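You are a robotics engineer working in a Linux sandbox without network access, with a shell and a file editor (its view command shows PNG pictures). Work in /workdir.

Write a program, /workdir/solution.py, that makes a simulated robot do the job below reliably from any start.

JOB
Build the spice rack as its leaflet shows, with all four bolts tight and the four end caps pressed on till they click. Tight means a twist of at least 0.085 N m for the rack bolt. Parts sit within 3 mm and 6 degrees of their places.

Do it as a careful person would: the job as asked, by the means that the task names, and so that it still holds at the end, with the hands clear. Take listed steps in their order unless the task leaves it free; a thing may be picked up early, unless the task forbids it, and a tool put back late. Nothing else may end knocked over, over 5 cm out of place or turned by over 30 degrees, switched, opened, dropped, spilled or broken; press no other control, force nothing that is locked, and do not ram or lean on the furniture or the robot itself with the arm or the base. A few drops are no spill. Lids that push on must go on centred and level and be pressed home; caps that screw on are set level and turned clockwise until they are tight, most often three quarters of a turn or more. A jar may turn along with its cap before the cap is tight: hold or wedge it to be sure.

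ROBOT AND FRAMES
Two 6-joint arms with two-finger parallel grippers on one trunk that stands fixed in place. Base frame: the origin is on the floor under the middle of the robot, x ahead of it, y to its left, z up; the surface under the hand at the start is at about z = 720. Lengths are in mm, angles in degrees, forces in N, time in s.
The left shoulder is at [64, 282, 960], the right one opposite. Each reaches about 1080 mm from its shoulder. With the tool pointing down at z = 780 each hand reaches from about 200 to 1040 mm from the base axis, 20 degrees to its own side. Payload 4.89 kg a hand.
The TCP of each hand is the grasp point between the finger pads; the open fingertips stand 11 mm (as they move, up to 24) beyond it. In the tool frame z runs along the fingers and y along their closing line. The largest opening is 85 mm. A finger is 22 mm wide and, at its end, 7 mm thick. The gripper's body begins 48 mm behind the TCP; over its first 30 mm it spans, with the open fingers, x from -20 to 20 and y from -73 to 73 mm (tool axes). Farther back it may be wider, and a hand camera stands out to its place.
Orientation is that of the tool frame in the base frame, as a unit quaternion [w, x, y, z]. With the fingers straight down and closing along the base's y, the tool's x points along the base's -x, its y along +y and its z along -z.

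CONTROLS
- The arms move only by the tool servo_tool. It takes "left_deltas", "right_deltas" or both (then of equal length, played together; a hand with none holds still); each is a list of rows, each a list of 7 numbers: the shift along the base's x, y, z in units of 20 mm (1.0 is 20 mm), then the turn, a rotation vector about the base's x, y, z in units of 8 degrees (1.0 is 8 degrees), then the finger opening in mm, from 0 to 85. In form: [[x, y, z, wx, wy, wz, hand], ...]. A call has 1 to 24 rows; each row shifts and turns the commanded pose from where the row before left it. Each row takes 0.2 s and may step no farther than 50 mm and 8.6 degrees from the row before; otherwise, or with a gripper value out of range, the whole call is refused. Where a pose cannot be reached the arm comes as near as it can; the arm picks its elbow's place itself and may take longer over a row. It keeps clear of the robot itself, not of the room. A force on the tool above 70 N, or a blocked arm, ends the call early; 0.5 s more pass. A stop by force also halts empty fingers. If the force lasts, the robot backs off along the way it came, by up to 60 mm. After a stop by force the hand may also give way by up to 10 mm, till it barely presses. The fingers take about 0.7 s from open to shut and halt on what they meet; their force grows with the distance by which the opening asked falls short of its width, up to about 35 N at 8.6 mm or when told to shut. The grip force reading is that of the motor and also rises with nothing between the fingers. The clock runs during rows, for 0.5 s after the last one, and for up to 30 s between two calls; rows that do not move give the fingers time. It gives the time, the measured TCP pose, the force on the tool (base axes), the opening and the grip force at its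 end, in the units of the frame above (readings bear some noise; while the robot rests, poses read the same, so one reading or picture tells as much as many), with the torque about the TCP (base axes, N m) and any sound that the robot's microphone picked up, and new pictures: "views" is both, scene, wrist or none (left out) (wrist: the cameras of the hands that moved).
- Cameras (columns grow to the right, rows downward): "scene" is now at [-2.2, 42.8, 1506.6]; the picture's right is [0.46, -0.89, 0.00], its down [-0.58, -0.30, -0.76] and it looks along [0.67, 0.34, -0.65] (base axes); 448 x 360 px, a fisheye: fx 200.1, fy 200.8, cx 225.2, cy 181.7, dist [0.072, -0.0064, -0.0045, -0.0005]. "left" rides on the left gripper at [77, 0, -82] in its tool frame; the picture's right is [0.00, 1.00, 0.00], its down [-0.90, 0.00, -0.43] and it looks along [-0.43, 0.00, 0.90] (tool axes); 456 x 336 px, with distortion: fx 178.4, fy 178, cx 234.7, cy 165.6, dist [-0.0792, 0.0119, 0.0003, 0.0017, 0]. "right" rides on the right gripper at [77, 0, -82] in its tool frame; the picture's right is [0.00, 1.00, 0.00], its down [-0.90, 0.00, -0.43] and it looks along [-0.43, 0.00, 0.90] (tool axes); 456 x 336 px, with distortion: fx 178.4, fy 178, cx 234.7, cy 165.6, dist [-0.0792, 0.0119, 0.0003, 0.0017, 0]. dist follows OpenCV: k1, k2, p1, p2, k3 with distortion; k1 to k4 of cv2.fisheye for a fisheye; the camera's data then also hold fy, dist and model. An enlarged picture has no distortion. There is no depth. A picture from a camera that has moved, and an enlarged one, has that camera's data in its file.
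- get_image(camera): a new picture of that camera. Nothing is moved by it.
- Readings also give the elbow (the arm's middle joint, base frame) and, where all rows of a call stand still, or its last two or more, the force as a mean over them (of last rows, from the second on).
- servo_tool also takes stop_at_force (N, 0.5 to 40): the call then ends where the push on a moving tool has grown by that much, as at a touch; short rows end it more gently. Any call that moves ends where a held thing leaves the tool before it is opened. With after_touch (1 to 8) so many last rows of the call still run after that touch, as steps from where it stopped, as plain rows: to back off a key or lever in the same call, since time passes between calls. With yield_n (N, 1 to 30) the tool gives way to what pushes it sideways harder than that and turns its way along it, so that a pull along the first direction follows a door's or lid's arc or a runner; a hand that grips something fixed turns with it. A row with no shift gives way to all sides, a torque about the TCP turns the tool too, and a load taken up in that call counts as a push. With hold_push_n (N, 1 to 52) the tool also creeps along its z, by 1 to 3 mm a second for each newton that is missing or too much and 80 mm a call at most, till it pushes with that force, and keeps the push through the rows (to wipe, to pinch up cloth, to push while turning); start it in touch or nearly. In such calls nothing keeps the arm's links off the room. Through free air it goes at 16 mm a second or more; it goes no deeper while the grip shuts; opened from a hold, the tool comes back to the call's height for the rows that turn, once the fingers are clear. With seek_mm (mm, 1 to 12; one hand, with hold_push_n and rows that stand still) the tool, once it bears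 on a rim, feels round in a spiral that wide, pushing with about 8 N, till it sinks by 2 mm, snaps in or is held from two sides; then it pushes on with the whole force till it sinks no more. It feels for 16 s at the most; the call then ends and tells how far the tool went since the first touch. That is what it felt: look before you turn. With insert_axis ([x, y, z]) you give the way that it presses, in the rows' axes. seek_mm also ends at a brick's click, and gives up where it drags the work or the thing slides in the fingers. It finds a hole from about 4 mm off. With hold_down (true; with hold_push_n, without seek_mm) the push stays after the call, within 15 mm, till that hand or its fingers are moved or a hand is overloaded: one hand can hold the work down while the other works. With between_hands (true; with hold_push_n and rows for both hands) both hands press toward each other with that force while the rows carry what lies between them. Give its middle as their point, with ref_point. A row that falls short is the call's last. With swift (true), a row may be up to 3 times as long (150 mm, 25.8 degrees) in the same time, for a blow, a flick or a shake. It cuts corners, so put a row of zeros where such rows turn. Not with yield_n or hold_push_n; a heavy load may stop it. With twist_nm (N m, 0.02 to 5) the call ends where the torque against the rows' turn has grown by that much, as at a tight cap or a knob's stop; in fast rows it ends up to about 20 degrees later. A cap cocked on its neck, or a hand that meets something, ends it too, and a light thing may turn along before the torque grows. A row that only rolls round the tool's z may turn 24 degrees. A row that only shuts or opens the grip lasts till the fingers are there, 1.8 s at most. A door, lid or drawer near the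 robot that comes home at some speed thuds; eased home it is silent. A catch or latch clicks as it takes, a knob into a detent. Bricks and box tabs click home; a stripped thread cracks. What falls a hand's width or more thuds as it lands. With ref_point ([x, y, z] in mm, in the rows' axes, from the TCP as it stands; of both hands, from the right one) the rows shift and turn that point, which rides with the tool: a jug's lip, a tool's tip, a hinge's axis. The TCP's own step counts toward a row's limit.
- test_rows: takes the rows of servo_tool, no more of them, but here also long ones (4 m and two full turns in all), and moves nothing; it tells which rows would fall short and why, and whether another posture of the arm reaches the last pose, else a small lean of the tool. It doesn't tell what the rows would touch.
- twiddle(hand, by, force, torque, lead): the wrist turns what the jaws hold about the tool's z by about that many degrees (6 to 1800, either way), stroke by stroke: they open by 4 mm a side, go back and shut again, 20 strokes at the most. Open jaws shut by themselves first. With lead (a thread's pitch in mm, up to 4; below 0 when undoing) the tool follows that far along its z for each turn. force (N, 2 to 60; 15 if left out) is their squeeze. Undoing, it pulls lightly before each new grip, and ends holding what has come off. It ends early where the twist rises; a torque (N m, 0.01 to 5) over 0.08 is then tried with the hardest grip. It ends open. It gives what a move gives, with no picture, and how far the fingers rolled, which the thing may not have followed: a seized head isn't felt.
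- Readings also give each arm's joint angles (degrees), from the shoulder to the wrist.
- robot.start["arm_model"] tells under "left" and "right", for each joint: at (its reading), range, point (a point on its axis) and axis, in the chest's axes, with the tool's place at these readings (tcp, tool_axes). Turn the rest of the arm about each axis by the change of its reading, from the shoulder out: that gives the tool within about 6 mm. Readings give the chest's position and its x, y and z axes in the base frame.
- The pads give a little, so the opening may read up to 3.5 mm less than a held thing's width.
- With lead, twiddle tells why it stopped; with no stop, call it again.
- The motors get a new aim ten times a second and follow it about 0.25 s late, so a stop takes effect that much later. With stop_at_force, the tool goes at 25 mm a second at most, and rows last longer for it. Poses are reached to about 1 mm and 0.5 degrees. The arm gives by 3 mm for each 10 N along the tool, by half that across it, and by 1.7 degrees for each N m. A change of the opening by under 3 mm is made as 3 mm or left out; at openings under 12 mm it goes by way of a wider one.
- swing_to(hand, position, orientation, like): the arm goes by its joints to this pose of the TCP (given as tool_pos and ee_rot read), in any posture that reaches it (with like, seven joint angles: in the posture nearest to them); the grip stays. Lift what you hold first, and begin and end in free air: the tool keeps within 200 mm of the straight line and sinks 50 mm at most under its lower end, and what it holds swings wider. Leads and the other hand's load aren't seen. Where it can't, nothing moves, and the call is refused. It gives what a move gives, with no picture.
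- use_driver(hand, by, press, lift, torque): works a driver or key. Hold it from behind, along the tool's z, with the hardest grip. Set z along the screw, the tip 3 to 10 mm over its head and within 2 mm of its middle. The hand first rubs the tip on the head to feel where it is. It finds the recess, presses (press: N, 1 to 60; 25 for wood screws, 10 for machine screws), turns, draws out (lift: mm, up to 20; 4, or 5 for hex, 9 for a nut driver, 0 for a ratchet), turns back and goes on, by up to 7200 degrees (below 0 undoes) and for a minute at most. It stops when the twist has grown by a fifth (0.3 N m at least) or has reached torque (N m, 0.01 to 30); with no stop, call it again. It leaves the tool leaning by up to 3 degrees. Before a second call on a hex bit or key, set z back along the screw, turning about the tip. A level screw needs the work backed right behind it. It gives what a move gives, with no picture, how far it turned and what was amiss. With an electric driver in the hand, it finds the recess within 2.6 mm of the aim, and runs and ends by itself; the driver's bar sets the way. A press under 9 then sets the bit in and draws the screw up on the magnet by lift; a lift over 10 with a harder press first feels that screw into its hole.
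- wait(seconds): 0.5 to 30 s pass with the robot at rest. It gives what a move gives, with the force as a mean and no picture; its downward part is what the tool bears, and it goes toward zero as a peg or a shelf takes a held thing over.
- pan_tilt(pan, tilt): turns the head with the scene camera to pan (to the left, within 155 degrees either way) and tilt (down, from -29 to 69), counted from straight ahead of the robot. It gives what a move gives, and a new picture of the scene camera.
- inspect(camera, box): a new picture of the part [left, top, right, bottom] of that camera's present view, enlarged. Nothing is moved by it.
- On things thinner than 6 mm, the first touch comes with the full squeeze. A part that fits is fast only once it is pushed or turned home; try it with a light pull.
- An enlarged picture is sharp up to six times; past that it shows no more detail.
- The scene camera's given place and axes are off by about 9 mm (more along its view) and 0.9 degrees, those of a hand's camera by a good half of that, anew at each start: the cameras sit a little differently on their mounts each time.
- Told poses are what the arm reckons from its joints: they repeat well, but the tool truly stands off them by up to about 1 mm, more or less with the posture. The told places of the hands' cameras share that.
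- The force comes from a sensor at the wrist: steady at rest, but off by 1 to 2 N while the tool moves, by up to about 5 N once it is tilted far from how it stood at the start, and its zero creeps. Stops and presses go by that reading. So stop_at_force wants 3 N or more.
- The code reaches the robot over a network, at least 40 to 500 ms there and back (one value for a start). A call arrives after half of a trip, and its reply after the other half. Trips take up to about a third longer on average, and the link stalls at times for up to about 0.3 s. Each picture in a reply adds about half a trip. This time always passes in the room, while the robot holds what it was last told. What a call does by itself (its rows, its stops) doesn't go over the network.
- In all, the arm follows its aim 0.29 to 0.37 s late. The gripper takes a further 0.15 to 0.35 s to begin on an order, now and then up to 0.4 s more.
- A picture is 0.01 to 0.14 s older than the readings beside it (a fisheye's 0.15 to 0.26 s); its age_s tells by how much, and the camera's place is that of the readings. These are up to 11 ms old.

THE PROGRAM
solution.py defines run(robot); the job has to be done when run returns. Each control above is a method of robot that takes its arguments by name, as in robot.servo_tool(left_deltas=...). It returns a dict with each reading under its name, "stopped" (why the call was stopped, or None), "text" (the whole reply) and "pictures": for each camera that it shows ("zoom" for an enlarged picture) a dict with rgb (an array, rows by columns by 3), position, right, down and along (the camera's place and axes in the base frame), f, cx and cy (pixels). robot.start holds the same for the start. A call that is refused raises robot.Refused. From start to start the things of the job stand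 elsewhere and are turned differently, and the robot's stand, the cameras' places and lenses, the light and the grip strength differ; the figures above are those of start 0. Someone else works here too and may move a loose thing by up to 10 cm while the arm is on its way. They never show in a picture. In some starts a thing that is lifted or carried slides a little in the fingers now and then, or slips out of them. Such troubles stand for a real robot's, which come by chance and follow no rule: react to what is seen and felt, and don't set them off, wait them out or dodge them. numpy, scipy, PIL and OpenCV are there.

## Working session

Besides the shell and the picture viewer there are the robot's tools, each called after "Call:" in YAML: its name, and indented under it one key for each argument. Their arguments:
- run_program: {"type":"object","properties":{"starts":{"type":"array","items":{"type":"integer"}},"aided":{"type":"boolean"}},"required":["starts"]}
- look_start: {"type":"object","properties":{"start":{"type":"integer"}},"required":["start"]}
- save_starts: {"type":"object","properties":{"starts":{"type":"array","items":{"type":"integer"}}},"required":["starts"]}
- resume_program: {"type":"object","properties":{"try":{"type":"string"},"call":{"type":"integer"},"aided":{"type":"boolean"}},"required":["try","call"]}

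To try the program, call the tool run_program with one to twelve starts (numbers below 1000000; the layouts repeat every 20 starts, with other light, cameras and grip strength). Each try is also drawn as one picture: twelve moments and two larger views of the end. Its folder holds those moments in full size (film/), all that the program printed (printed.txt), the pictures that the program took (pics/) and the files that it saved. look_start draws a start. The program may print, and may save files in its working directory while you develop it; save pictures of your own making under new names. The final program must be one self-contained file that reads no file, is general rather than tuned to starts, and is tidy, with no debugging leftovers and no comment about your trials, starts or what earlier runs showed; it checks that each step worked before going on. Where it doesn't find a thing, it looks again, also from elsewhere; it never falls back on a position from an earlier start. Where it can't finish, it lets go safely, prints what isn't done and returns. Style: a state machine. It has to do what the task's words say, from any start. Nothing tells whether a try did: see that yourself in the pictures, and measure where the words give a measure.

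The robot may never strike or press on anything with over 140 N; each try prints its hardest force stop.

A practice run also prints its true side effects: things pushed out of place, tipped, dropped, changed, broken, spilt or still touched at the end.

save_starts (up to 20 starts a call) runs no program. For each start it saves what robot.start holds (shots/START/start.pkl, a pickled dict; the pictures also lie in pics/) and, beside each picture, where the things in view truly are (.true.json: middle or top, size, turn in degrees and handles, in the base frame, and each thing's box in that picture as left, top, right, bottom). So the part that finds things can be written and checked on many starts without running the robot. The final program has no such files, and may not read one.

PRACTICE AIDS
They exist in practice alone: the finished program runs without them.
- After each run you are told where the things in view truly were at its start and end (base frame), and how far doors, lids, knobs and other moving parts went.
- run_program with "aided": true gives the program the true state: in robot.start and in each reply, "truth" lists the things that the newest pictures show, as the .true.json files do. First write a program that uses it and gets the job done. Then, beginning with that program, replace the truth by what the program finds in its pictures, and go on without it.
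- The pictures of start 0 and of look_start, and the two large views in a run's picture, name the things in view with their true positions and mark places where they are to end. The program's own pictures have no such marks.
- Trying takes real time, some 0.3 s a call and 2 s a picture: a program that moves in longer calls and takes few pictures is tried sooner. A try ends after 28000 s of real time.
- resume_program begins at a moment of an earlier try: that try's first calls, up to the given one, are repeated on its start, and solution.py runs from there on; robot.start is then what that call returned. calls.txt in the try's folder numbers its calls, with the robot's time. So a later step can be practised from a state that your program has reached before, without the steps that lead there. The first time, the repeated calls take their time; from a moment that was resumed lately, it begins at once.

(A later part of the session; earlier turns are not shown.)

```bash
cd /workdir && cat src/3_arms.py src/4_kit.py
```

```text
# ---------------------------------------------------------------- arms

class Links:
    """The lengths of an arm, taken from its model, to tell how far it has to stretch."""

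    def __init__(self, start, side):
        model = start["arm_model"][side]
        point, axis, tcp = np.array(model["point"]), np.array(model["axis"]), np.array(model["tcp"])
        across = axis[1]

        def in_plane(v):
            return float(np.linalg.norm(v - across * (v @ across)))

        self.shoulder = point[0] + start["chest position"]
        self.span = in_plane(point[3] - point[1]) + in_plane(point[4] - point[3])
        self.offset = float((point[5] - point[0]) @ across)
        self.wrist = abs(float((tcp - point[5]) @ axis[5]))
        self.hand = abs(float((tcp - point[5]) @ axis[6]))

    def wrist_joints(self, pose):
        """The middles of the three wrist joints at this tool pose, from the hand back."""
        centre = pose((0, 0, -self.hand))
        x, y, _ = centre - self.shoulder
        pan = math.atan2(y, x) - math.asin(self.offset / max(math.hypot(x, y), abs(self.offset)))
        across = np.array([-math.sin(pan), math.cos(pan), 0])
        x, y, z = pose.rot[:, 2]
        forward = np.array([-z * across[1], z * across[0], x * across[1] - y * across[0]])
        bend = centre - self.wrist * forward / np.linalg.norm(forward)
        return np.array([centre, bend, bend - self.offset * across])

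    def roll(self, pose):
        """The turn of the last joint at this tool pose, when it is reached from yaw 0."""
        centre, bend, _ = self.wrist_joints(pose)
        x, y, _ = (bend - centre) @ pose.rot
        return wrap(pose.yaw - math.degrees(math.atan2(y, x))) - pose.yaw

    def slack(self, pose):
        """How many mm the arm could stretch beyond this tool pose."""
        return self.span - float(np.linalg.norm(self.wrist_joints(pose)[-1] - self.shoulder))


@functools.cache
def hand_points(opening):
    """Points on the outside of the hand in the tool frame; those behind the fingers stand off a little."""
    half = opening / 2
    back, along_x, along_y = np.array([
        (0, 11, half + 7), (7, 11, half + 7), (8, 11, half + 13.5), (38, 11, half + 13.5), (45, 16, half + 30),
        (65, 23, 50 + opening / 4), (95, 26, 71 + opening / 10), (115, 34, 71), (135, 46, 51), (220, 55, 55)]).T
    points = []
    for depth in (0, 4, 7, *range(8, 220, 6)):
        x, y = np.interp(depth, back, along_x), np.interp(depth, back, along_y)
        z = tip_reach(opening) - depth
        across = np.linspace(half if depth < 45 else 0, y, 3 if depth < 45 else 7)
        for side in (-1, 1):
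            points += [(u, side * y, z) for u in np.linspace(-x, x, 5)]
            points += [(u, side * v, z) for u in (-x, x) for v in across[:-1]]
    camera = itertools.product(np.linspace(30, 105, 7), np.linspace(-28, 28, 5), (-68, -90, -112))
    return np.array([*points, *camera])


class Arm:
    """One arm with its gripper and camera. Heights count from the kit's board, as this arm feels it."""

    def __init__(self, robot, side):
        self.robot, self.side = robot, side
        self.reply = robot.start
        self.links = Links(robot.start, side)
        self.lens = robot.start["pictures"][side]
        self.level = BOARD_HEIGHT
        self.mount = np.zeros(6)
        self.calibrated = False
        self.tones = {"dark": -0.82, "wood": 0.0, "teal": 0.0}  # of the bare board in this camera
        self.clicks = 0
        self.camera = self.pose.inverse() @ camera_pose(self.lens).shifted(z=-self.level)
        self.aim = self.pose
        self.grip = min(85.0, self.read("opening"))

    def read(self, name):
        return self.reply[f"{self.side}_{name}"]

    @property
    def pose(self):
        w, x, y, z = self.read("ee_rot")
        return Pose(self.read("tool_pos"), Rotation.from_quat([x, y, z, w]).as_matrix()).shifted(z=-self.level)

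    def slack(self, pose):
        return self.links.slack(pose.shifted(z=self.level))

    def wrist_joints(self, pose):
        return self.links.wrist_joints(pose.shifted(z=self.level)) - (0, 0, self.level)

    def outward(self, point):
        way = (point - self.links.shoulder) * (1, 1, 0)
        return way / np.linalg.norm(way)

    def leaning(self, pose, pivot, slack=20.0):
        """The pose, leant about the pivot as far as the arm needs to reach it."""
        axis = np.cross(self.outward(pose.pos), (0, 0, 1))
        for angle in range(0, 41, 2):
            leant = pose.turned(pivot, axis * angle)
            if self.slack(leant) >= slack:
                return leant
        raise OutOfReach(f"the {self.side} arm does not reach {np.round(pose.pos)}")

    def drawn_in(self, pose):
        """The pose, drawn toward the shoulder as far as the arm needs to reach it."""
        for length in range(0, 400, 4):
            nearer = pose.shifted(*-length * self.outward(pose.pos))
            if self.slack(nearer) >= 3:
                return nearer
        raise OutOfReach(f"the {self.side} arm does not reach {np.round(pose.pos)}")

    def play(self, poses, **options):
        """Go through these poses, one a row. Gives the reason of a stop, or None."""
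        for first in range(0, len(poses), 24):
            rows = []
            for pose in poses[first:first + 24]:
                rows.append([*(pose.pos - self.aim.pos) / 20, *turn_vector(pose.rot @ self.aim.rot.T) / 8, self.grip])
                self.aim = pose
            self.reply = self.robot.servo_tool(**{f"{self.side}_deltas": np.array(rows).tolist()}, **options)
            self.clicks += bool(re.search("heard:.*(snap|click)", self.reply["text"]))
            if stop := self.reply["stopped"]:
                self.aim = self.pose
                if "left the tool" in stop:
                    raise Slipped("the part left the fingers")
                return stop
        return None

    def line(self, targets, step):
        """Poses along straight lines; the wrist turns through yaw 0, never through 180."""
        poses, last = [], self.aim
        for target in targets:
            ends = [np.r_[p.pos, p.yaw, turn_vector(hand_at(0, 0, 0, p.yaw).rot.T @ p.rot)] for p in (last, target)]
            change = ends[1] - ends[0]
            turning = abs(change[3]) + np.linalg.norm(change[4:])
            count = max(1, math.ceil(np.linalg.norm(change[:3]) / step), math.ceil(turning / 8))
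            for k in range(1, count + 1):
                v = ends[0] + change * k / count
                poses.append(self.drawn_in(Pose(v[:3], hand_at(0, 0, 0, v[3]).rot @ turn(v[4:]))))
            last = target
        return poses

    def move(self, *targets, step=40.0):
        """A move through free air."""
        for _ in range(2):
            poses = self.line(targets, step)
            if stop := self.play(poses + poses[-1:]):
                raise Trouble(f"a move was cut short: {stop}")
            if np.linalg.norm(self.pose.pos - targets[-1].pos) < 3:
                return
            self.aim, targets = self.pose, targets[-1:]
        raise Trouble(f"the {self.side} arm did not get to {np.round(targets[-1].pos)}")

    def travel(self, target, height):
        """Up to the height, across and down to the target."""
        above = [self.drawn_in(p.at_height(height)) for p in (self.aim, target) if p.pos[2] < height - 1]
        self.move(*above, target)

    def settle(self, target, within=0.4, lever=0.0):
        """Come down to the target anew till the readings agree; the arm ignores very small orders."""
        trim = np.zeros(3)
        for _ in range(4):
            miss = (target.pos - self.pose.pos) * (1, 1, 0)
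            twist = math.radians(abs(wrap(target.yaw - self.pose.yaw)))
            if np.linalg.norm(miss) <= within and twist * lever <= 1.3 * within:
                break
            trim += 0.5 * miss
            aim = target.shifted(*trim)
            self.move(Pose(aim.pos + (0, 0, 3), turn([0, 0, 1.2 if lever else 0]) @ aim.rot), aim)

        self.grip = opening
        self.play([self.aim])
        return self.read("opening")

    def feel_down(self, z, force=4.0, step=1.5, way=np.array([0, 0, 1])):
        """Go slowly down to this height; true if something pushed back by that force on the way."""
        end = self.aim.shifted(*way * (z - self.aim.pos[2]) / way[2])
        return self.play(self.line([end], step), stop_at_force=force) is not None

    def twiddle(self, **options):
        self.reply = self.robot.twiddle(hand=self.side, **options)
        self.aim, self.grip = self.pose, min(85.0, self.read("opening"))
        return self.reply

    def look(self, points, margin):
        """An enlarged picture of the region around these points."""
        around = np.reshape(points, (-1, 1, 3)) + plane_grid(margin, margin, margin).reshape(-1, 3)
        local = (self.pose @ self.camera @ nudge(self.mount)).inverse()(around.reshape(-1, 3))
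        flat = np.clip(local[:, :2] / np.maximum(local[:, 2:], 1.0), -1.6, 1.6)
        r2, (k1, k2) = (flat ** 2).sum(1, keepdims=True), self.lens["dist"][:2]
        pixels = (self.lens["cx"], self.lens["cy"]) + self.lens["f"] * flat * (1 + k1 * r2 + k2 * r2 ** 2)
        size = np.array(self.lens["rgb"].shape[1::-1])
        low, high = np.clip(pixels.min(0), 0, size), np.clip(pixels.max(0), 0, size)
        extent = size * np.clip(((high - low) / size).max(), 1 / 6, 1)
        low = np.clip((low + high - extent) / 2, 0, size - extent)
        box = [int(round(v)) for v in (*low, *(low + extent))]
        hand = hand_points(round(self.read("opening")))
        fingers = [self.pose(hand[(side * hand[:, 1] > 5) & (hand[:, 2] > -50)]) for side in (-1, 1)]
        return View(self.robot.inspect(camera=self.side, box=box)["pictures"]["zoom"], self.level, self.mount, fingers)


# ---------------------------------------------------------------- the kit
# The rack's frame lies on the board under the middle of the base, with y along the rack.
# A part's frame lies in the middle of its top, with x along it and y along the fingers' closing line.

PIN = Spot("light", 1, 0, 2.9, 5.5)
HOLE = Spot("wood", -1, 0, 3.5, 6.5)
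RING = Spot("light", 1, 4.0, 5.5, 8.0)
HEAD = Spot("light", 1, 0, 4.8, 8.0)


@dataclass(eq=False)
class Rest:
    """One way in which a part can lie."""
    roll: float        # about its x axis
    height: float      # of its origin over what it lies on
    period: int        # turn about the vertical after which it looks the same
    outline: list
    # "held" or "pegged" in its holder, "bare" on the board, on the lower "slats", "poised" by chance, or to "tip" over
    use: str = "bare"

    def pose(self):
        """The part over the point on which it lies."""
        rot = turn([self.roll, 0, 0])
        x, y, _ = rot @ middle_of(self.outline)
        return Pose((-x, -y, self.height), rot)


@dataclass(eq=False)
class Grasp:
    tool: Pose         # in the part's frame
    width: float
    opening: float     # of the fingers as they come down
    cost: float = 0.0
    rough: bool = False  # the part may turn in the fingers, so that this only does for moving it aside

    @property
    def least(self):
        """The opening that is read at least while the part is held."""
        return 3.0 if self.rough else self.width - 3.5


@dataclass(eq=False)
class Kind:
    """What is known of one sort of part; lengths are in its own frame."""
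    name: str
    look: str          # the channel in which it is high
    boxes: list        # the room that it takes
    rests: list        # the first is that in its holder
    on_rack: list      # its outline against the dark rack
    in_hand: list      # and as the camera sees it in the fingers,
    shown: list        # round these points
    entry: float       # height over its seat at which it can first touch
    leeway: float      # height over its seat up to which it may be let go
    lever: float       # distance of its fitting ends from the middle
    alike: list        # turns that leave it the same
    grasps: list       # of the upright part
    rescues: list = field(default_factory=list)  # grasps that turn it from one rest to another
    twins: list = field(default_factory=list)    # roll, pitch and heading by which it may be mistaken from afar
    pins: list = field(default_factory=list)     # boxes of the steel pins that stand on it
    drop: float = 0.0  # height from which a rescue lets it slide into its holder

    @property
    def long(self):
        return self.lever > 60

    @property
    def small(self):
        return self.lever < 30

    def points(self):
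        return np.concatenate([lattice(box, 9) for box in self.boxes])

    def centre(self):
        return self.points.mean(0)

    def core(self):
        """Some points well within the part."""
        points = np.concatenate([lattice(box - 0.4 * np.ptp(box, axis=0).min() * np.sign(box - box.mean(0)) / 2, 7)
                                 for box in self.boxes])
        return np.random.default_rng(0).permutation(points)[:160]


def yaws(step):
    return [Pose(yaw=angle) for angle in range(0, 360, step)]


def grasps(width, openings, *tools):
    return [Grasp(tool, width, opening, 20 * k) for k, opening in enumerate(openings) for tool in tools]


def from_above(width, openings, depth, leans, shifts=(0,)):
    """Grasps with the lower corner of the fingertips at the depth; the first opening and shift are preferred."""
    found = []
    for lean, shift in itertools.product(leans, shifts):
        tool = tips_at(shift + np.clip(0.3 * lean, -4, 4), 0, 11 * math.sin(math.radians(abs(lean))) - depth, lean)
        for grasp in grasps(width, openings, tool @ Pose((0, 0, tip_reach(0) - tip_reach(width)))):
            found.append(replace(grasp, cost=grasp.cost + 0.4 * abs(shift - shifts[0])))
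    return found


def pinches(kind, pose):
    """Rough grasps from all sides on a small part that lies at this pose, the surest first."""
    corners, core, found = pose(corners_of(kind.rests[1].outline)), pose(kind.core), []
    for turned, lean in itertools.product(yaws(15), (0, 20, 40)):
        local = turned.inverse()(corners)
        low, high = local.min(0), local.max(0)
        (x, y, _), width = (low + high) / 2, high[1] - low[1]
        for shift, z in itertools.product(range(-15, 16, 3), (low[2] + 1, high[2] - 7)):
            tool = turned @ tips_at(x + shift, y, z + 11 * math.sin(math.radians(lean)), lean)
            across, _, depth = tool.inverse()(core).T
            if (covered := np.mean((abs(across) < 11) & (depth < tip_reach(0)))) > 0.2:
                cost = 50 - 25 * covered + width + 0.3 * (lean + abs(shift))
                found += [Grasp(pose.inverse() @ tool, width, width + room, cost - room, rough=True) for room in (9, 3.5)]
    return sorted(found, key=lambda grasp: grasp.cost)


def attitudes(period):
    """All ways in which a small part may lie, roughly; upright, it looks the same after a turn by the period."""
    return [(roll, 0, heading) for roll in (0, 50, 85, 120, 180) for heading in range(0, 360 if roll % 180 else period, 30)]


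def rod_piece(radius, start, end):
    return Solid(circles((radius, start), (radius, end))[:, [2, 0, 1]], "glint")


ROLLS = [(roll, 0, 0) for roll in range(0, 360, 30)]
SLAT_BODY = [Solid(rounded(108, 9, 14, 0.8), "wood")]
SLAT_HOLES = [disc(x, 0, 0, 3.5, -1) for x in (-90, 90)]
SLAT = Kind("slat", "wood", [block(108, 9, (-14, 0))],
            [Rest(0, 14, 180, SLAT_BODY + SLAT_HOLES), Rest(90, 9, 180, SLAT_BODY, "tip")],
            SLAT_BODY, SLAT_BODY, shown=[(-108, 0, 0), (-50, 0, 0)], entry=11, leeway=5.5, lever=90, alike=yaws(180),
            grasps=from_above(18, (27, 22), 7, range(-16, 1, 4), (-6, -45, 45, -85, 85)),
            twins=ROLLS)

FRAME_RINGS = [(-18, 0, 0), (18, 0, 0)]
FRAME_TOPS = RING.solids(FRAME_RINGS)
FRAME_BARS = [block(41, 9.25, (-18, 0)), block(41, 9.25, (-82, -64))]
FRAME_POSTS = [block(9.25, 9.25, (-122, 23)) + (x, 0, 0) for x in (-50, 50)]
FRAME_PRONGS = [block(2.9, 9.25, (23, 38)) + (x, 0, 0) for x in (-56.35, -43.65, 43.65, 56.35)]
FRAME_BODY = [Solid(box, "dark") for box in FRAME_BARS + FRAME_POSTS + FRAME_PRONGS]
FRAME_FLAT_GRASPS = [replace(grasp, tool=Pose((x, 9.25, z), turn([-90, 0, 0])) @ turned @ grasp.tool)
                     for x, z, first in ((0, -9, 0), (0, -73, 0), (-50, -41, 1), (50, -41, 1))
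                     for turned in yaws(90)[first::2] for grasp in from_above(18.5, (30,), 15, (0, 20, -20))]
FRAME = Kind("side frame", "dark", FRAME_BARS + [block(9.25, 9.25, (-122, 38)) + (x, 0, 0) for x in (-50, 50)],
             [Rest(0, 122, 180, FRAME_TOPS, "pegged"), Rest(0, 122, 180, FRAME_BODY + FRAME_TOPS),
              Rest(90, 9.25, 360, FRAME_BODY, "slats")],
             FRAME_TOPS, FRAME_TOPS, shown=[(18, 0, 0), (-50, 0, 38)], entry=22, leeway=6, lever=50,
             alike=yaws(180), twins=[(0, 0, 0), (0, 180, 0)], grasps=from_above(18.5, (36,), 17, range(-24, 25, 3)),
             rescues=grasps(18.5, (32, 24), *(Pose((x, 0, 0), yaw=90) @ tips_at(side * depth, 0, 19, side * lean)
                                              for x in (-50, 50) for side in (-1, 1)
                                              for depth, lean in ((2.5, 60), (0.2, 45)))) + FRAME_FLAT_GRASPS)

SHELF_PINS = [(x, y, 15.3) for x in (-90, 90) for y in (-17, 17)]
SHELF_TOPS = [disc(*pin, 2.7, 1) for pin in SHELF_PINS]
SHELF_BOXES = [block(148.5, 39.5, (-9, 0)), block(121, (-39.5, -36.5), (0, 12)), block(121, (36.5, 39.5), (0, 12))]
SHELF_BODY = [Solid(box, "dark") for box in SHELF_BOXES]
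SHELF = Kind("upper shelf", "dark", SHELF_BOXES, [Rest(0, 9, 180, SHELF_TOPS, "held"), Rest(0, 9, 180, SHELF_BODY + SHELF_TOPS)],
             SHELF_TOPS, SHELF_TOPS, shown=SHELF_PINS[:2], entry=44, leeway=6, lever=135, alike=yaws(180),
             twins=[(0, 0, 0), (180, 0, 0)], pins=[block(3, 3, (-15, 0)) + pin for pin in SHELF_PINS],
             grasps=from_above(79, (85,), 2, range(-12, 1, 4), (0, -45, 45)))

BOLT_BODY = [Solid(circles((5, 0), (5, -6)), "glint"), Solid(circles((3, -6), (3, -16.5), (2.5, -17)), "glint")]
BOLT = Kind("bolt", "glint", [block(5, 5, (-6, 0)), block(3, 3, (-17, -6))],
            [Rest(0, 6, 1, [Solid(circles((4.8, 0)), "wood", -1)], "held"), Rest(77, 6.2, 360, BOLT_BODY),
             Rest(180, 0, 1, BOLT_BODY[::-1], "tip"), Rest(0, 17, 1, BOLT_BODY, "poised")],
            [disc(0, 0, 0, 4.7, 1)], [disc(0, 0, 0, 4.7, 1), disc(0, 0, 0, 3.0, -1)], shown=[(0, 0, 0), (0, 0, -17)],
            entry=5.5, leeway=1.2, lever=0, alike=yaws(15), twins=attitudes(1), drop=6.5,
            grasps=from_above(10, (18, 14), 5.2, range(0, 19, 3)),
            rescues=grasps(10, (20, 14), tips_at(-5.2, 0, -7.05, 25), tips_at(4.4, 0, -4, 77), tips_at(-4.4, 0, -4, -77)))

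ROD_COLLARS = [rod_piece(6, 120.3 * end, 124.5 * end) for end in (-1, 1)]
ROD_ENDS = ROD_COLLARS + [rod_piece(3, a * end, b * end) for a, b in ((70, 119), (126, 144.5)) for end in (-1, 1)]
ROD = Kind("guard rod", "glint", [block(144.5, 3, 3), block((-124.5, -120.3), 6, 6), block((120.3, 124.5), 6, 6)],
           [Rest(0, 6, 180, ROD_ENDS, "held"), Rest(0, 6, 180, [rod_piece(3, -144.5, 144.5), *ROD_COLLARS])],
           ROD_ENDS, ROD_ENDS, shown=[(-140, 0, 0), (-100, 0, 0)], entry=18, leeway=4.5, lever=130,
           alike=[flip @ Pose(rot=turn([roll, 0, 0])) for flip in yaws(180) for roll in range(-25, 26, 5)],
           twins=ROLLS, grasps=from_above(6, (15, 12), 5, [0], (-30, 0, 30, -60, 60)),
           rescues=from_above(6, (15, 12), 5, [0], (-107, 107)))

CAP_TOP = [Solid(rounded(9.25, 9.25, 11.6, 1.5), "teal")]
CAP_BODY = CAP_TOP + [Solid(np.r_[block(7, 7, (-16.5, -11.6)), block(5.6, 5.6, (-19, -18))], "teal")]
CAP = Kind("end cap", "teal", [block(9.25, 9.25, (-19, 0))],
           [Rest(0, 11.6, 90, CAP_TOP, "held"), Rest(0, 19, 90, CAP_BODY), Rest(90, 9.25, 360, CAP_BODY),
            Rest(180, 0, 90, CAP_BODY)],
           CAP_TOP, CAP_TOP, shown=[(0, 0, 0), (0, 0, -19)], entry=6, leeway=3, lever=10, alike=yaws(90), twins=attitudes(90), drop=2.5,
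           grasps=from_above(18.5, (29, 23), 8.5, range(-21, 22, 3)),
           rescues=grasps(18.5, (29, 23), tips_at(-1.5, 0, -8, 30), tips_at(1.5, 0, -7, -150), tips_at(5, 0, -5.8, 90),
                          tips_at(-5, 0, -5.8, -90), tips_at(0, 0, -3, 180)))

# Where the board holds the parts; each is searched for round there before it is taken.
STOCK = [*((SLAT, Pose((-165 + 36 * k, 295, 20), yaw=90)) for k in range(5)),
         *((FRAME, Pose((72, y, 122))) for y in (260, 350)),
         (SHELF, Pose((-140, 0, 17), yaw=90)),
         *((BOLT, Pose((-160 + 35 * k, -365, 22))) for k in range(4)),
         *((ROD, Pose((-20, y, 19))) for y in (-200, -240)),
         *((CAP, Pose((-155 + 48 * k, -302, 22))) for k in range(4))]
BOARD = block((-190, 148), 418, (-15, 0))
FIXTURES = {
    "plain": [BOARD, block(1000, 1000, (-80, -15))],                                             # table
    "print": [block((170, 400), 370, (0, 100)), block((210, 400), 370, (0, 330)),                # leaflet
              block((138, 148), 46, (-15, 0))],                                                  # lettering
    "dark": [block(65, 150, (0, 8)), *(block(2, 121, (0, 20)) + (x, 0, 0) for x in (-63, 63))],  # base
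    "wood": [*(block(4.5, 90, (0, 14)) + (x, 0, 0) for x in (-71.5, 71.5)),                      # holders
             *(block(40, 5, (0, 14)) + (0, y, 0) for y in (-157, 157)),
             *(block((-183, -3), 5, (0, 6)) + (0, y, 0) for y in (245, 345)),
             *(block((-183, -97), 6, (0, 8)) + (0, y, 0) for y in (-60, 60)),
             *(block(7, 7, (0, 14)) + (x, y, 0) for x in (22, 122) for y in (260, 350)),
             *(block(4, (-255, -187), (0, 22)) + (x, 0, 0) for x in (-110, 70)),
             block((-178, -40), (-378, -353), (0, 16)), block((-174, 5), (-318, -287), (0, 10.4)),
             block((50, 90), (-353, -317), (0, 45)), block((58, 82), (-368, -302), (45, 102))]}  # hex key
BOLT_TRAVEL, CAP_TRAVEL = 5.6, 1.3


@dataclass
class Job:
    """One thing to do: an action on a part of a kind at a seat, and the marks by which the rack is found for it."""
    action: str
    kind: Kind
    seat: Pose
    spot: Spot
    marks: list


def leaflet():
    """The jobs in the leaflet's order; within a step, the seats farthest from the stock come first."""
    lower, upper = (34, 0, -34), (17, -17)
    ends = (135, -135)

    def pairs(xs, y, z):
        return [(x, side * y, z) for x in xs for side in (-1, 1)]

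    jobs = [Job("fit", SLAT, Pose((x, 0, 27), yaw=90), PIN, pairs(lower[k:], 90, 23.3)) for k, x in enumerate(lower)]
    jobs += [Job("fit", FRAME, Pose((0, y, 130)), HOLE, pairs(lower, 90, 27)) for y in ends[::-1]]
    jobs += [Job("fit", SHELF, Pose((0, 0, 133), yaw=90), RING, pairs((18, -18), 135, 130))]
    for action in ("fit", "tighten"):
        jobs += [Job(action, BOLT, Pose((x, y, 139 + BOLT_TRAVEL)), PIN, pairs(upper, 90, 148.3))
                 for y in ends for x in (18, -18)]
    jobs += [Job("fit", SLAT, Pose((x, 0, 152), yaw=90), PIN, pairs(upper[k:], 90, 148.3)) for k, x in enumerate(upper)]
    jobs += [Job("fit", ROD, Pose((x, 0, 156), yaw=90), HEAD, pairs((18, -18), 135, 139)) for x in (50, -50)]
    for y in ends:
        jobs += [Job(action, CAP, Pose((x, y, 179.6 + CAP_TRAVEL)), HEAD, [(18, y, 139), (-18, y, 139)])
                 for action in ("fit", "press") for x in (50, -50)]
    return jobs


def board_pattern(points):
    """How dark and how wooden the full board is at these points of the rack's frame."""
    def covers(pose, box):
        local = pose.inverse()(points)[..., :2]
        return np.all((local > box[0, :2]) & (local < box[-1, :2]), -1)

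    dark = covers(Pose(), block(65, 150, 0)) | covers(Pose((-140, 0, 0)), block(40, 149, 0))
    wood = covers(Pose((-83, -302, 0)), block(92, 15, 0)) | covers(Pose((-108, -365, 0)), block(70, 13, 0))
    for kind, pose in STOCK:
        if kind is SLAT:
            wood |= covers(pose, block(108, 11, 0))
    return dark.astype(np.float32), wood.astype(np.float32), covers(Pose((-20, 0, 0)), block(170, 420, 0))


def find_board(view):
    """The rack's frame as the head camera sees it, and how well the picture matches."""
    cell, middle = 5.0, Pose((700, 0, 0))
    grid = middle(plane_grid(700, 900, cell)) + (0, 0, 14)
    light, wood = view.sample("light", grid), view.sample("wood", grid)
    best = (-1.0, middle)
    for angle in range(-30, 31, 2):
        dark, wooden, window = board_pattern(Pose(yaw=-angle)(plane_grid(380, 480, cell)))
        offset, score = peak((likeness(light, -dark, window) + likeness(wood, wooden, window)) / 2)
        if score > best[0]:
            best = (score, middle @ Pose((*offset * cell, 0), yaw=angle))
    return best[1], best[0]
```

```bash
cd /workdir && cat src/5_bench.py
```

```text
# ---------------------------------------------------------------- the bench

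@dataclass(eq=False)
class Part:
    kind: Kind
    pose: Pose
    rest: Rest
    home: Pose             # its place in its holder
    seat: Pose = None      # in the rack, once it is fitted
    state: str = "stock"   # "stock", "astray", "missing" (to be searched for) or "lost"
    failed: list = field(default_factory=list)  # poses of the tool that did not get hold of it
    shifts: int = 0        # how often it was to be drawn or put aside

    @property
    def lying(self):
        """The part over the point on which it lies; a small one at its present slant."""
        if not self.kind.small:
            return self.rest.pose
        pose = Pose(rot=angles_turn(self.pose.angles * (1, 1, 0)))
        x, y, _ = pose(self.kind.centre)
        return pose.shifted(-x, -y, -pose(corners_of(self.kind.rests[1].outline))[:, 2].min())

    def failures(self, tool):
        """The cost that earlier failures add to taking it with the tool at this pose; none is tried a third time."""
        near = [other for other in self.failed if np.linalg.norm(other.pos - tool.pos) < 20]
        same = sum(np.sum(other.rot * tool.rot) > 2.9 for other in near)
        return 15 * (len(self.failed) + len(near) + same) if same < 2 else math.inf


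@dataclass
class Plan:
    """An arm's way with a part: the grasp, and the part's pose at the start and the goal as that grasp counts it."""
    arm: Arm
    part: Part
    grasp: Grasp
    start: Pose
    goal: Pose
    rest: Rest = None      # at the goal, if that is not the part's seat


class Bench:
    """Where the board, the rack and the parts are known to be, and the ways of moving the parts among them."""

    def __init__(self, pose):
        self.board = self.rack = pose
        self.aligned = False
        self.parts = [Part(kind, pose @ place, kind.rests[0], pose @ place) for kind, place in STOCK]

    def move_board(self, pose):
        for part in self.parts:
            part.pose = part.home = pose @ self.board.inverse() @ part.home
        self.board = self.rack = pose

    def place_of(self, part):
        return self.rack @ part.seat if part.seat else part.pose

    def loose(self, kind, *states):
        return [part for part in self.parts if part.kind is kind and not part.seat and part.state in states]

    def known(self, without):
        return [part for part in self.parts if part is not without and part.state in ("stock", "astray")]

    def taken(self, part, pose):
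        """Whether another part of this kind is known to lie there, or a long one along the same line."""
        middle, half = middle_of(part.kind.on_rack), part.kind.lever * part.kind.long
        ends = pose(middle + [(-half, 0, 0), (half, 0, 0)])
        for place in (self.place_of(other) for other in self.known(part) if other.kind is part.kind):
            along, across, up = Pose(place(middle), yaw=place.heading).inverse()(ends).T
            if abs(along.mean()) < half + 8 and np.abs(across).max() < 8 and abs(up.mean()) < 60:
                return True
        return False

    def in_rack(self, part):
        """Whether some of the part is over the rack's base."""
        return bool(np.all(np.abs(self.rack.inverse()(part.pose(part.kind.points))[:, :2]) < (65, 150), 1).any())

    def things(self, without):
        """Pose, boxes and look of each known thing."""
        parts = self.known(without)
        return [*((self.board, boxes, look) for look, boxes in FIXTURES.items()),
                *((self.place_of(part), part.kind.boxes, part.kind.look) for part in parts),
                *((self.place_of(part), part.kind.pins, "glint") for part in parts if part.kind.pins)]

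    def distances(self, points, without=None):
        """The distance of each point from the known things; below zero within them."""
        least = np.full(len(points), math.inf)
        for pose, boxes, _ in self.things(without):
            x, y, z = pose.inverse()(points).T
            for (x0, y0, z0), *_, (x1, y1, z1) in boxes:
                least = np.minimum(least, np.maximum.reduce([x0 - x, x - x1, y0 - y, y - y1, z0 - z, z - z1]))
        return least

    def distance(self, points, without=None):
        return self.distances(points, without).min()

    def places_round(self, trail):
        """Places from which the table and the fitted shelf are searched: the trail, then the nearest to it first."""
        grid = [place for place in self.board(lattice(block((-160, 230), 455, 0), 130))
                if self.distance([place + (0, 0, 300)]) > 0]
        if any(part.kind is SHELF and part.seat for part in self.parts):
            grid += [*self.rack([(0, -65, 127), (0, 65, 127)])]
        places = []
        grid.sort(key=lambda place: min(apart(place, point) for point in trail))
        for place in [point * (1, 1, 0) for point in trail] + grid:
            if all(np.linalg.norm(place - other) > 40 for other in places):
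                places.append(place)
        return places

    def locate(self, part, views, tones, middle, reach):
        """Where within reach of the middle something new shows that may be the part: poses of its centre."""
        kind = part.kind
        scenery = [(pose(box), look) for pose, boxes, look in self.things(part) for box in boxes if look != "plain"]
        scenery.sort(key=lambda piece: (piece[1] == "glint", piece[0][:, 2].max()))
        for view in views:
            view.discount(kind.look, scenery, self.board(lattice(BOARD * (1, 1, 0), 6)), tones, middle)
        if len(views) < 2:
            return []
        if kind.small:
            size = kind.grasps[0].width
            blobs = find_blobs(views, middle, reach, size, lambda points: abs(self.distances(points, part) - 10) < 8)
            return [Pose(point) for point in itertools.islice(blobs, 3)]
        boxes = [box + 3 * np.sign(box - box.mean(0)) * (kind is ROD) for box in kind.boxes]
        bounds = [[*((v - reach, v + reach) for v in middle[:2]), heights, (-20, 200), (-pitch, pitch), (-200, 200)]
                  for heights, pitch in (((-10, 35), 12), ((15, 210), 50), ((-10, 210), 12))]
        regions = fit_region(views, boxes - kind.centre, kind.core - kind.centre, bounds)
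        best = max(regions, key=lambda fit: fit.score - 0.01 * self.hover(part, fit.pose), default=Fit(None))
        return [best.pose] if best.share > (0.47 if kind is ROD else 0.505) else []

    def hover(self, part, centre):
        """How far one half of a large part would be from anything that could bear it."""
        points = part.kind.points - part.kind.centre
        gaps = self.distances(centre(points), part)
        return max(4.0, gaps[points[:, 0] < 20].min(), gaps[points[:, 0] > -20].min())

    def ground(self, point, without):
        """The height of the first known thing from the point down."""
        heights = np.arange(math.floor(point[2]), -16, -0.5)
        within = self.distances(np.array([(*point[:2], z) for z in heights]).reshape(-1, 3), without) <= 0
        return heights[within.argmax()] if within.any() else -15.0

    def identify(self, part, views, centre):
        """The best fit of the part to these views, with its rest.

        A large part is fitted anew round each better fit, a small one on top of the ground if it seems to lie in it.
        """
        best = (0.0, Fit(centre @ Pose(-part.kind.centre)), None)
        for reach in (2,) if part.kind.small else (8, 4, 8, 4, 4):
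            centre = best[1].pose @ Pose(part.kind.centre)
            best = max([best, *self.fits(part, views, centre, reach)], key=lambda result: result[0])
        _, fit, rest = best
        if part.kind.small and rest.use != "held":
            x, y, z = min(fit.pose(corners_of(rest.outline)), key=lambda corner: corner[2])
            depth = min(self.ground(point, part) for point in ((x, y, z + 9), fit.pose(part.kind.centre) + (0, 0, 3))) - z
            if depth > 1.5:
                raised = fit_outline(views, rest.outline, fit.pose.shifted(z=depth), (6, 6, 0, 0, 0, 15))
                fit = raised if raised.score > fit.score - 0.2 else fit
        return fit, rest

    def fits(self, part, views, centre, reach):
        """Merit, fit and rest for the likeliest ways in which the part may lie round its centre."""
        kind, starts = part.kind, []
        holes = [other.home.pos for other in self.parts if other.kind is kind]
        sunk = kind.small and (centre.pos[2] > 120 or any(np.linalg.norm(hole - centre.pos) < 14 for hole in holes))
        for twin in kind.twins:
            pose = centre @ Pose(rot=angles_turn(twin)) @ Pose(-kind.centre)
            rest = min(reversed(kind.rests), key=lambda rest: abs(rest.roll - pose.angles[0]))
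            if rest.use != "held" and abs(rest.roll - pose.angles[0]) < 50:
                starts.append((pose, rest, rest.outline))
            if sunk and not rest.roll:
                starts.append((pose, kind.rests[0], kind.rests[1].outline[:1]))
        rough = [(fit_outline(views, outline, pose, (4.5, 4.5, 4.5, 0, 0, 0), 0.6), rest, outline)
                 for pose, rest, outline in starts]
        for start, rest, outline in sorted(rough, key=lambda result: -result[0].score)[:6 if kind.small else 3]:
            handicap = 0.15 * (rest.use == "held")
            if kind.small:
                level = start.pose.rolled(kind.centre, rest.roll)
                fit = fit_outline(views, outline, level, (2.5, 2.5, 2.5, 0, 0, 20))
                yield fit.score - handicap, fit, rest
            if kind.long:
                start = fit_outline(views, outline, start.pose, (30, 0, 0, 0, 0, 0), 0.6)
            fit = fit_outline(views, outline, start.pose, reach)
            yield fit.score - handicap - 0.12, fit, rest

    def lay_on_ground(self, part, pose, rest):
        """Note that the part lies astray at about this pose; where it is that near to something, it rests on it."""
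        if part.kind in (SLAT, ROD):
            pose = pose.rolled(part.kind.centre, rest.roll)
        gap = self.distance([min(pose(corners_of(rest.outline)), key=lambda corner: corner[2])], part)
        part.pose, part.rest, part.state = pose.shifted(z=-gap * (abs(gap) < 2)), rest, "astray"

    def has_room(self, arm, tool, opening, margin, without=None):
        """Whether hand and wrist can come down to this pose."""
        if self.distance(arm.wrist_joints(tool), without) < 65:
            return False
        points = tool(hand_points(round(opening)))
        return all(self.distance(points + back * way_out(tool), without) > margin for back in (0, 20, 45, 80))

    @staticmethod
    @functools.lru_cache(maxsize=50000)
    def holds(arm, kind, pose, grasp):
        """The ways to count the part's pose so that the arm reaches it with this grasp, with costs, cheapest first."""
        found = []
        for alike in kind.alike[:1] if grasp.rough else kind.alike:
            tool = pose @ alike @ grasp.tool
            if tool.tilt > 64 or abs(tool.yaw) > 172 or abs(arm.links.roll(tool)) > 160:
                continue
            if (slack := arm.slack(tool.shifted(z=kind.entry + 25))) > 4:
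                cost = 0.25 * tool.tilt + 0.01 * tool.tilt ** 2 + 0.01 * abs(tool.yaw - 1) + 0.3 * max(0, 25 - slack)
                found.append((cost, pose @ alike))
        return sorted(found, key=lambda hold: hold[0])

    def starts(self, arm, part, pose, grasp):
        """The holds of a part that is to be picked up at this pose, in view of earlier failures."""
        holds = self.holds(arm, part.kind, pose, grasp)
        if part.failed:
            holds = [(cost + part.failures(hold @ grasp.tool), hold) for cost, hold in holds]
        return sorted((hold for hold in holds if hold[0] < math.inf), key=lambda hold: hold[0])

    def clear_hold(self, arm, part, holds, grasp, opening):
        """The first of these holds for which the hand has room; without one, an endless cost and None."""
        clear = (hold for hold in holds if self.has_room(arm, hold[1] @ grasp.tool, opening, 0.3, part))
        return next(clear, (math.inf, None))

    def usable(self, part, arms, grasps):
        """The first few dozen of these grasps with which an arm can take the part where it lies."""
        def works(arm, grasp):
            return self.clear_hold(arm, part, self.starts(arm, part, part.pose, grasp), grasp, grasp.opening)[1]

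        grasps = sorted(grasps, key=lambda grasp: grasp.cost + part.failures(part.pose @ grasp.tool))
        return list(itertools.islice((grasp for grasp in grasps if any(works(arm, grasp) for arm in arms)), 48))

    def choose_plan(self, places, goal, arms, grasps, rest=None):
        """The least strained way to bring one part from its place to the goal without touching anything, or None.

        The first of the arms is preferred. With a rest, the goal is not the part's seat.
        """
        kind, options = next(iter(places)).kind, []
        for arm, grasp in itertools.product(arms, grasps):
            ends = self.holds(arm, kind, goal, grasp)
            for part, pose in places.items() if ends else ():
                if begins := self.starts(arm, part, pose, grasp):
                    extra = grasp.cost + 1.5 * (arm is not arms[0]) + 0.002 * apart(pose.pos, goal.pos)
                    extra += 0.01 * apart((pose.pos + goal.pos) / 2, arm.links.shoulder)
                    options.append((begins[0][0] + ends[0][0] + extra, extra, arm, part, grasp, begins, ends))
        least, plan = math.inf, None
        for bound, extra, arm, part, grasp, begins, ends in sorted(options, key=lambda option: option[0]):
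            if bound >= least:
                break
            start_cost, start = self.clear_hold(arm, part, begins, grasp, grasp.opening)
            goal_cost, end = self.clear_hold(arm, part, ends if start else [], grasp, grasp.width + 5)
            if start_cost + goal_cost + extra < least:
                least, plan = start_cost + goal_cost + extra, Plan(arm, part, grasp, start, end, rest)
        return plan

    def lay_downs(self, part, rest):
        """Poses in which the part can be laid down in this rest: its holder, and free places, near and open ones first."""
        def remoteness(spot):
            return apart(spot, part.pose.pos) + 4 * max(0, 80 - self.distance([spot + (0, 0, 105)], part))

        ways = [Pose(yaw=self.board.yaw + angle) @ rest.pose for angle in range(0, rest.period, 45)]
        if rest.use == "held":
            yield part.home.shifted(z=part.kind.drop)
        if rest.use == "slats":
            yield from (way.shifted(*self.rack((0, 20, 27))) for way in ways)
        spots, used = self.board(lattice(block((-150, 120), 390, 0), 30)) if rest.use == "bare" else [], []
        for spot in sorted(spots, key=remoteness):
            if all(apart(spot, other) > 55 for other in used):
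                poses = (way.shifted(*spot) for way in ways)
                if poses := [pose for pose in poses if self.is_free(pose(part.kind.points) * (1, 1, 0), part)]:
                    used.append(spot)
                    yield from poses

    def is_free(self, footprint, part):
        return self.on_board(footprint) and self.distance(footprint + (0, 0, 20), part) > 19

    def on_board(self, points):
        local = self.board.inverse()(points)[:, :2]
        return bool(np.all((local > BOARD[0, :2]) & (local < BOARD[-1, :2])))

    def rescue_plan(self, part, seat, arms):
        """A way to lay the part down in an earlier rest, or else somewhere from where it can go on; or None."""
        kind, rests = part.kind, part.kind.rests
        grasps = kind.grasps + kind.rescues

        def goals(rest):
            """Places from which the upright part gets to its seat, and one that lies as now to an earlier rest."""
            def leads_on(pose):
                if not rest.roll:
                    return self.choose_plan({part: pose}, seat, arms, kind.grasps)
                onward = (goal for earlier in rests[:rests.index(rest)] for goal in stations(earlier)[:8])
                return rest is not part.rest or any(self.choose_plan({part: pose}, goal, arms, grasps) for goal in onward)

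            return list(itertools.islice(filter(leads_on, itertools.islice(self.lay_downs(part, rest), 48)), 16))

        stations = functools.cache(goals)
        usable = self.usable(part, arms, grasps)
        for rest in rests[:rests.index(part.rest) + 1] if usable else ():
            for goal in stations(rest):
                if plan := self.choose_plan({part: part.pose}, goal, arms, usable, rest):
                    return plan
        usable = self.usable(part, arms, pinches(kind, part.pose)) if kind.small else []
        rest = part.rest if part.rest.use == "bare" else rests[1]
        for goal in stations(rest) if usable else ():
            if plan := self.choose_plan({part: part.pose}, goal @ rest.pose.inverse() @ part.lying, arms, usable, rest):
                return plan
        return None

    def drag_path(self, part, arm):
        """A path for the shut fingertips that draws the part into the open or tips it over, or None."""
        rest, lying, options = part.rest, part.lying, []
        level = part.pose @ lying.inverse()
        corners = lying(corners_of(rest.outline if part.kind.small else rest.outline[:1]))
        top = corners[corners[:, 2] > corners[:, 2].max() - (0.8 if part.kind.small else 0.3)]
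        points = part.pose(part.kind.points)
        for heading, (length, lead) in itertools.product(range(0, 360, 45), ((14, 3.5), (28, 1.5))):
            way = Pose(yaw=heading)((1, 0, 0))
            if rest.use == "tip":
                pivot = way * (corners @ way).max()
                edge = Pose(top.mean(0) + way * ((top - top.mean(0)) @ way).max())
                path = [edge.turned(pivot, np.cross((0, 0, angle), way)).pos + lead * way for angle in range(0, 61, 5)]
                if np.linalg.norm(pivot) > 12:
                    continue
            else:
                path = np.linspace(top.mean(0), top.mean(0) + length * way, length // 2 + 1)
            shift = level.rot @ way * length
            tool = arm.leaning(Pose(level(path[0]), yaw=wrap(level.heading + heading + 90, 180)) @ tips_at(0, 0, 0),
                               level(path[0]), 10)
            tools = [tool.shifted(*level.rot @ (point - path[0])) for point in path]
            low = np.maximum(points, (-math.inf, -math.inf, points[:, 2].min() + 3))
            if all(self.distance(low + shift * share, part) > -1.5 for share in (0.3, 0.6, 1)) and all(
                    self.has_room(arm, tool.shifted(z=5), 0, 1, part) for tool in (tools[0], tools[-1])):
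                high = np.maximum(points, (-math.inf, -math.inf, max(points[:, 2].max(), level.pos[2] + 16))) + shift
                room = min(self.distance(high, part), 14) + 20 * self.on_board(high.mean(0, keepdims=True) + shift)
                options.append((room - 0.05 * length, tools))
        options.sort(key=lambda option: -option[0])
        return options[part.shifts % len(options)][1] if options else None
```

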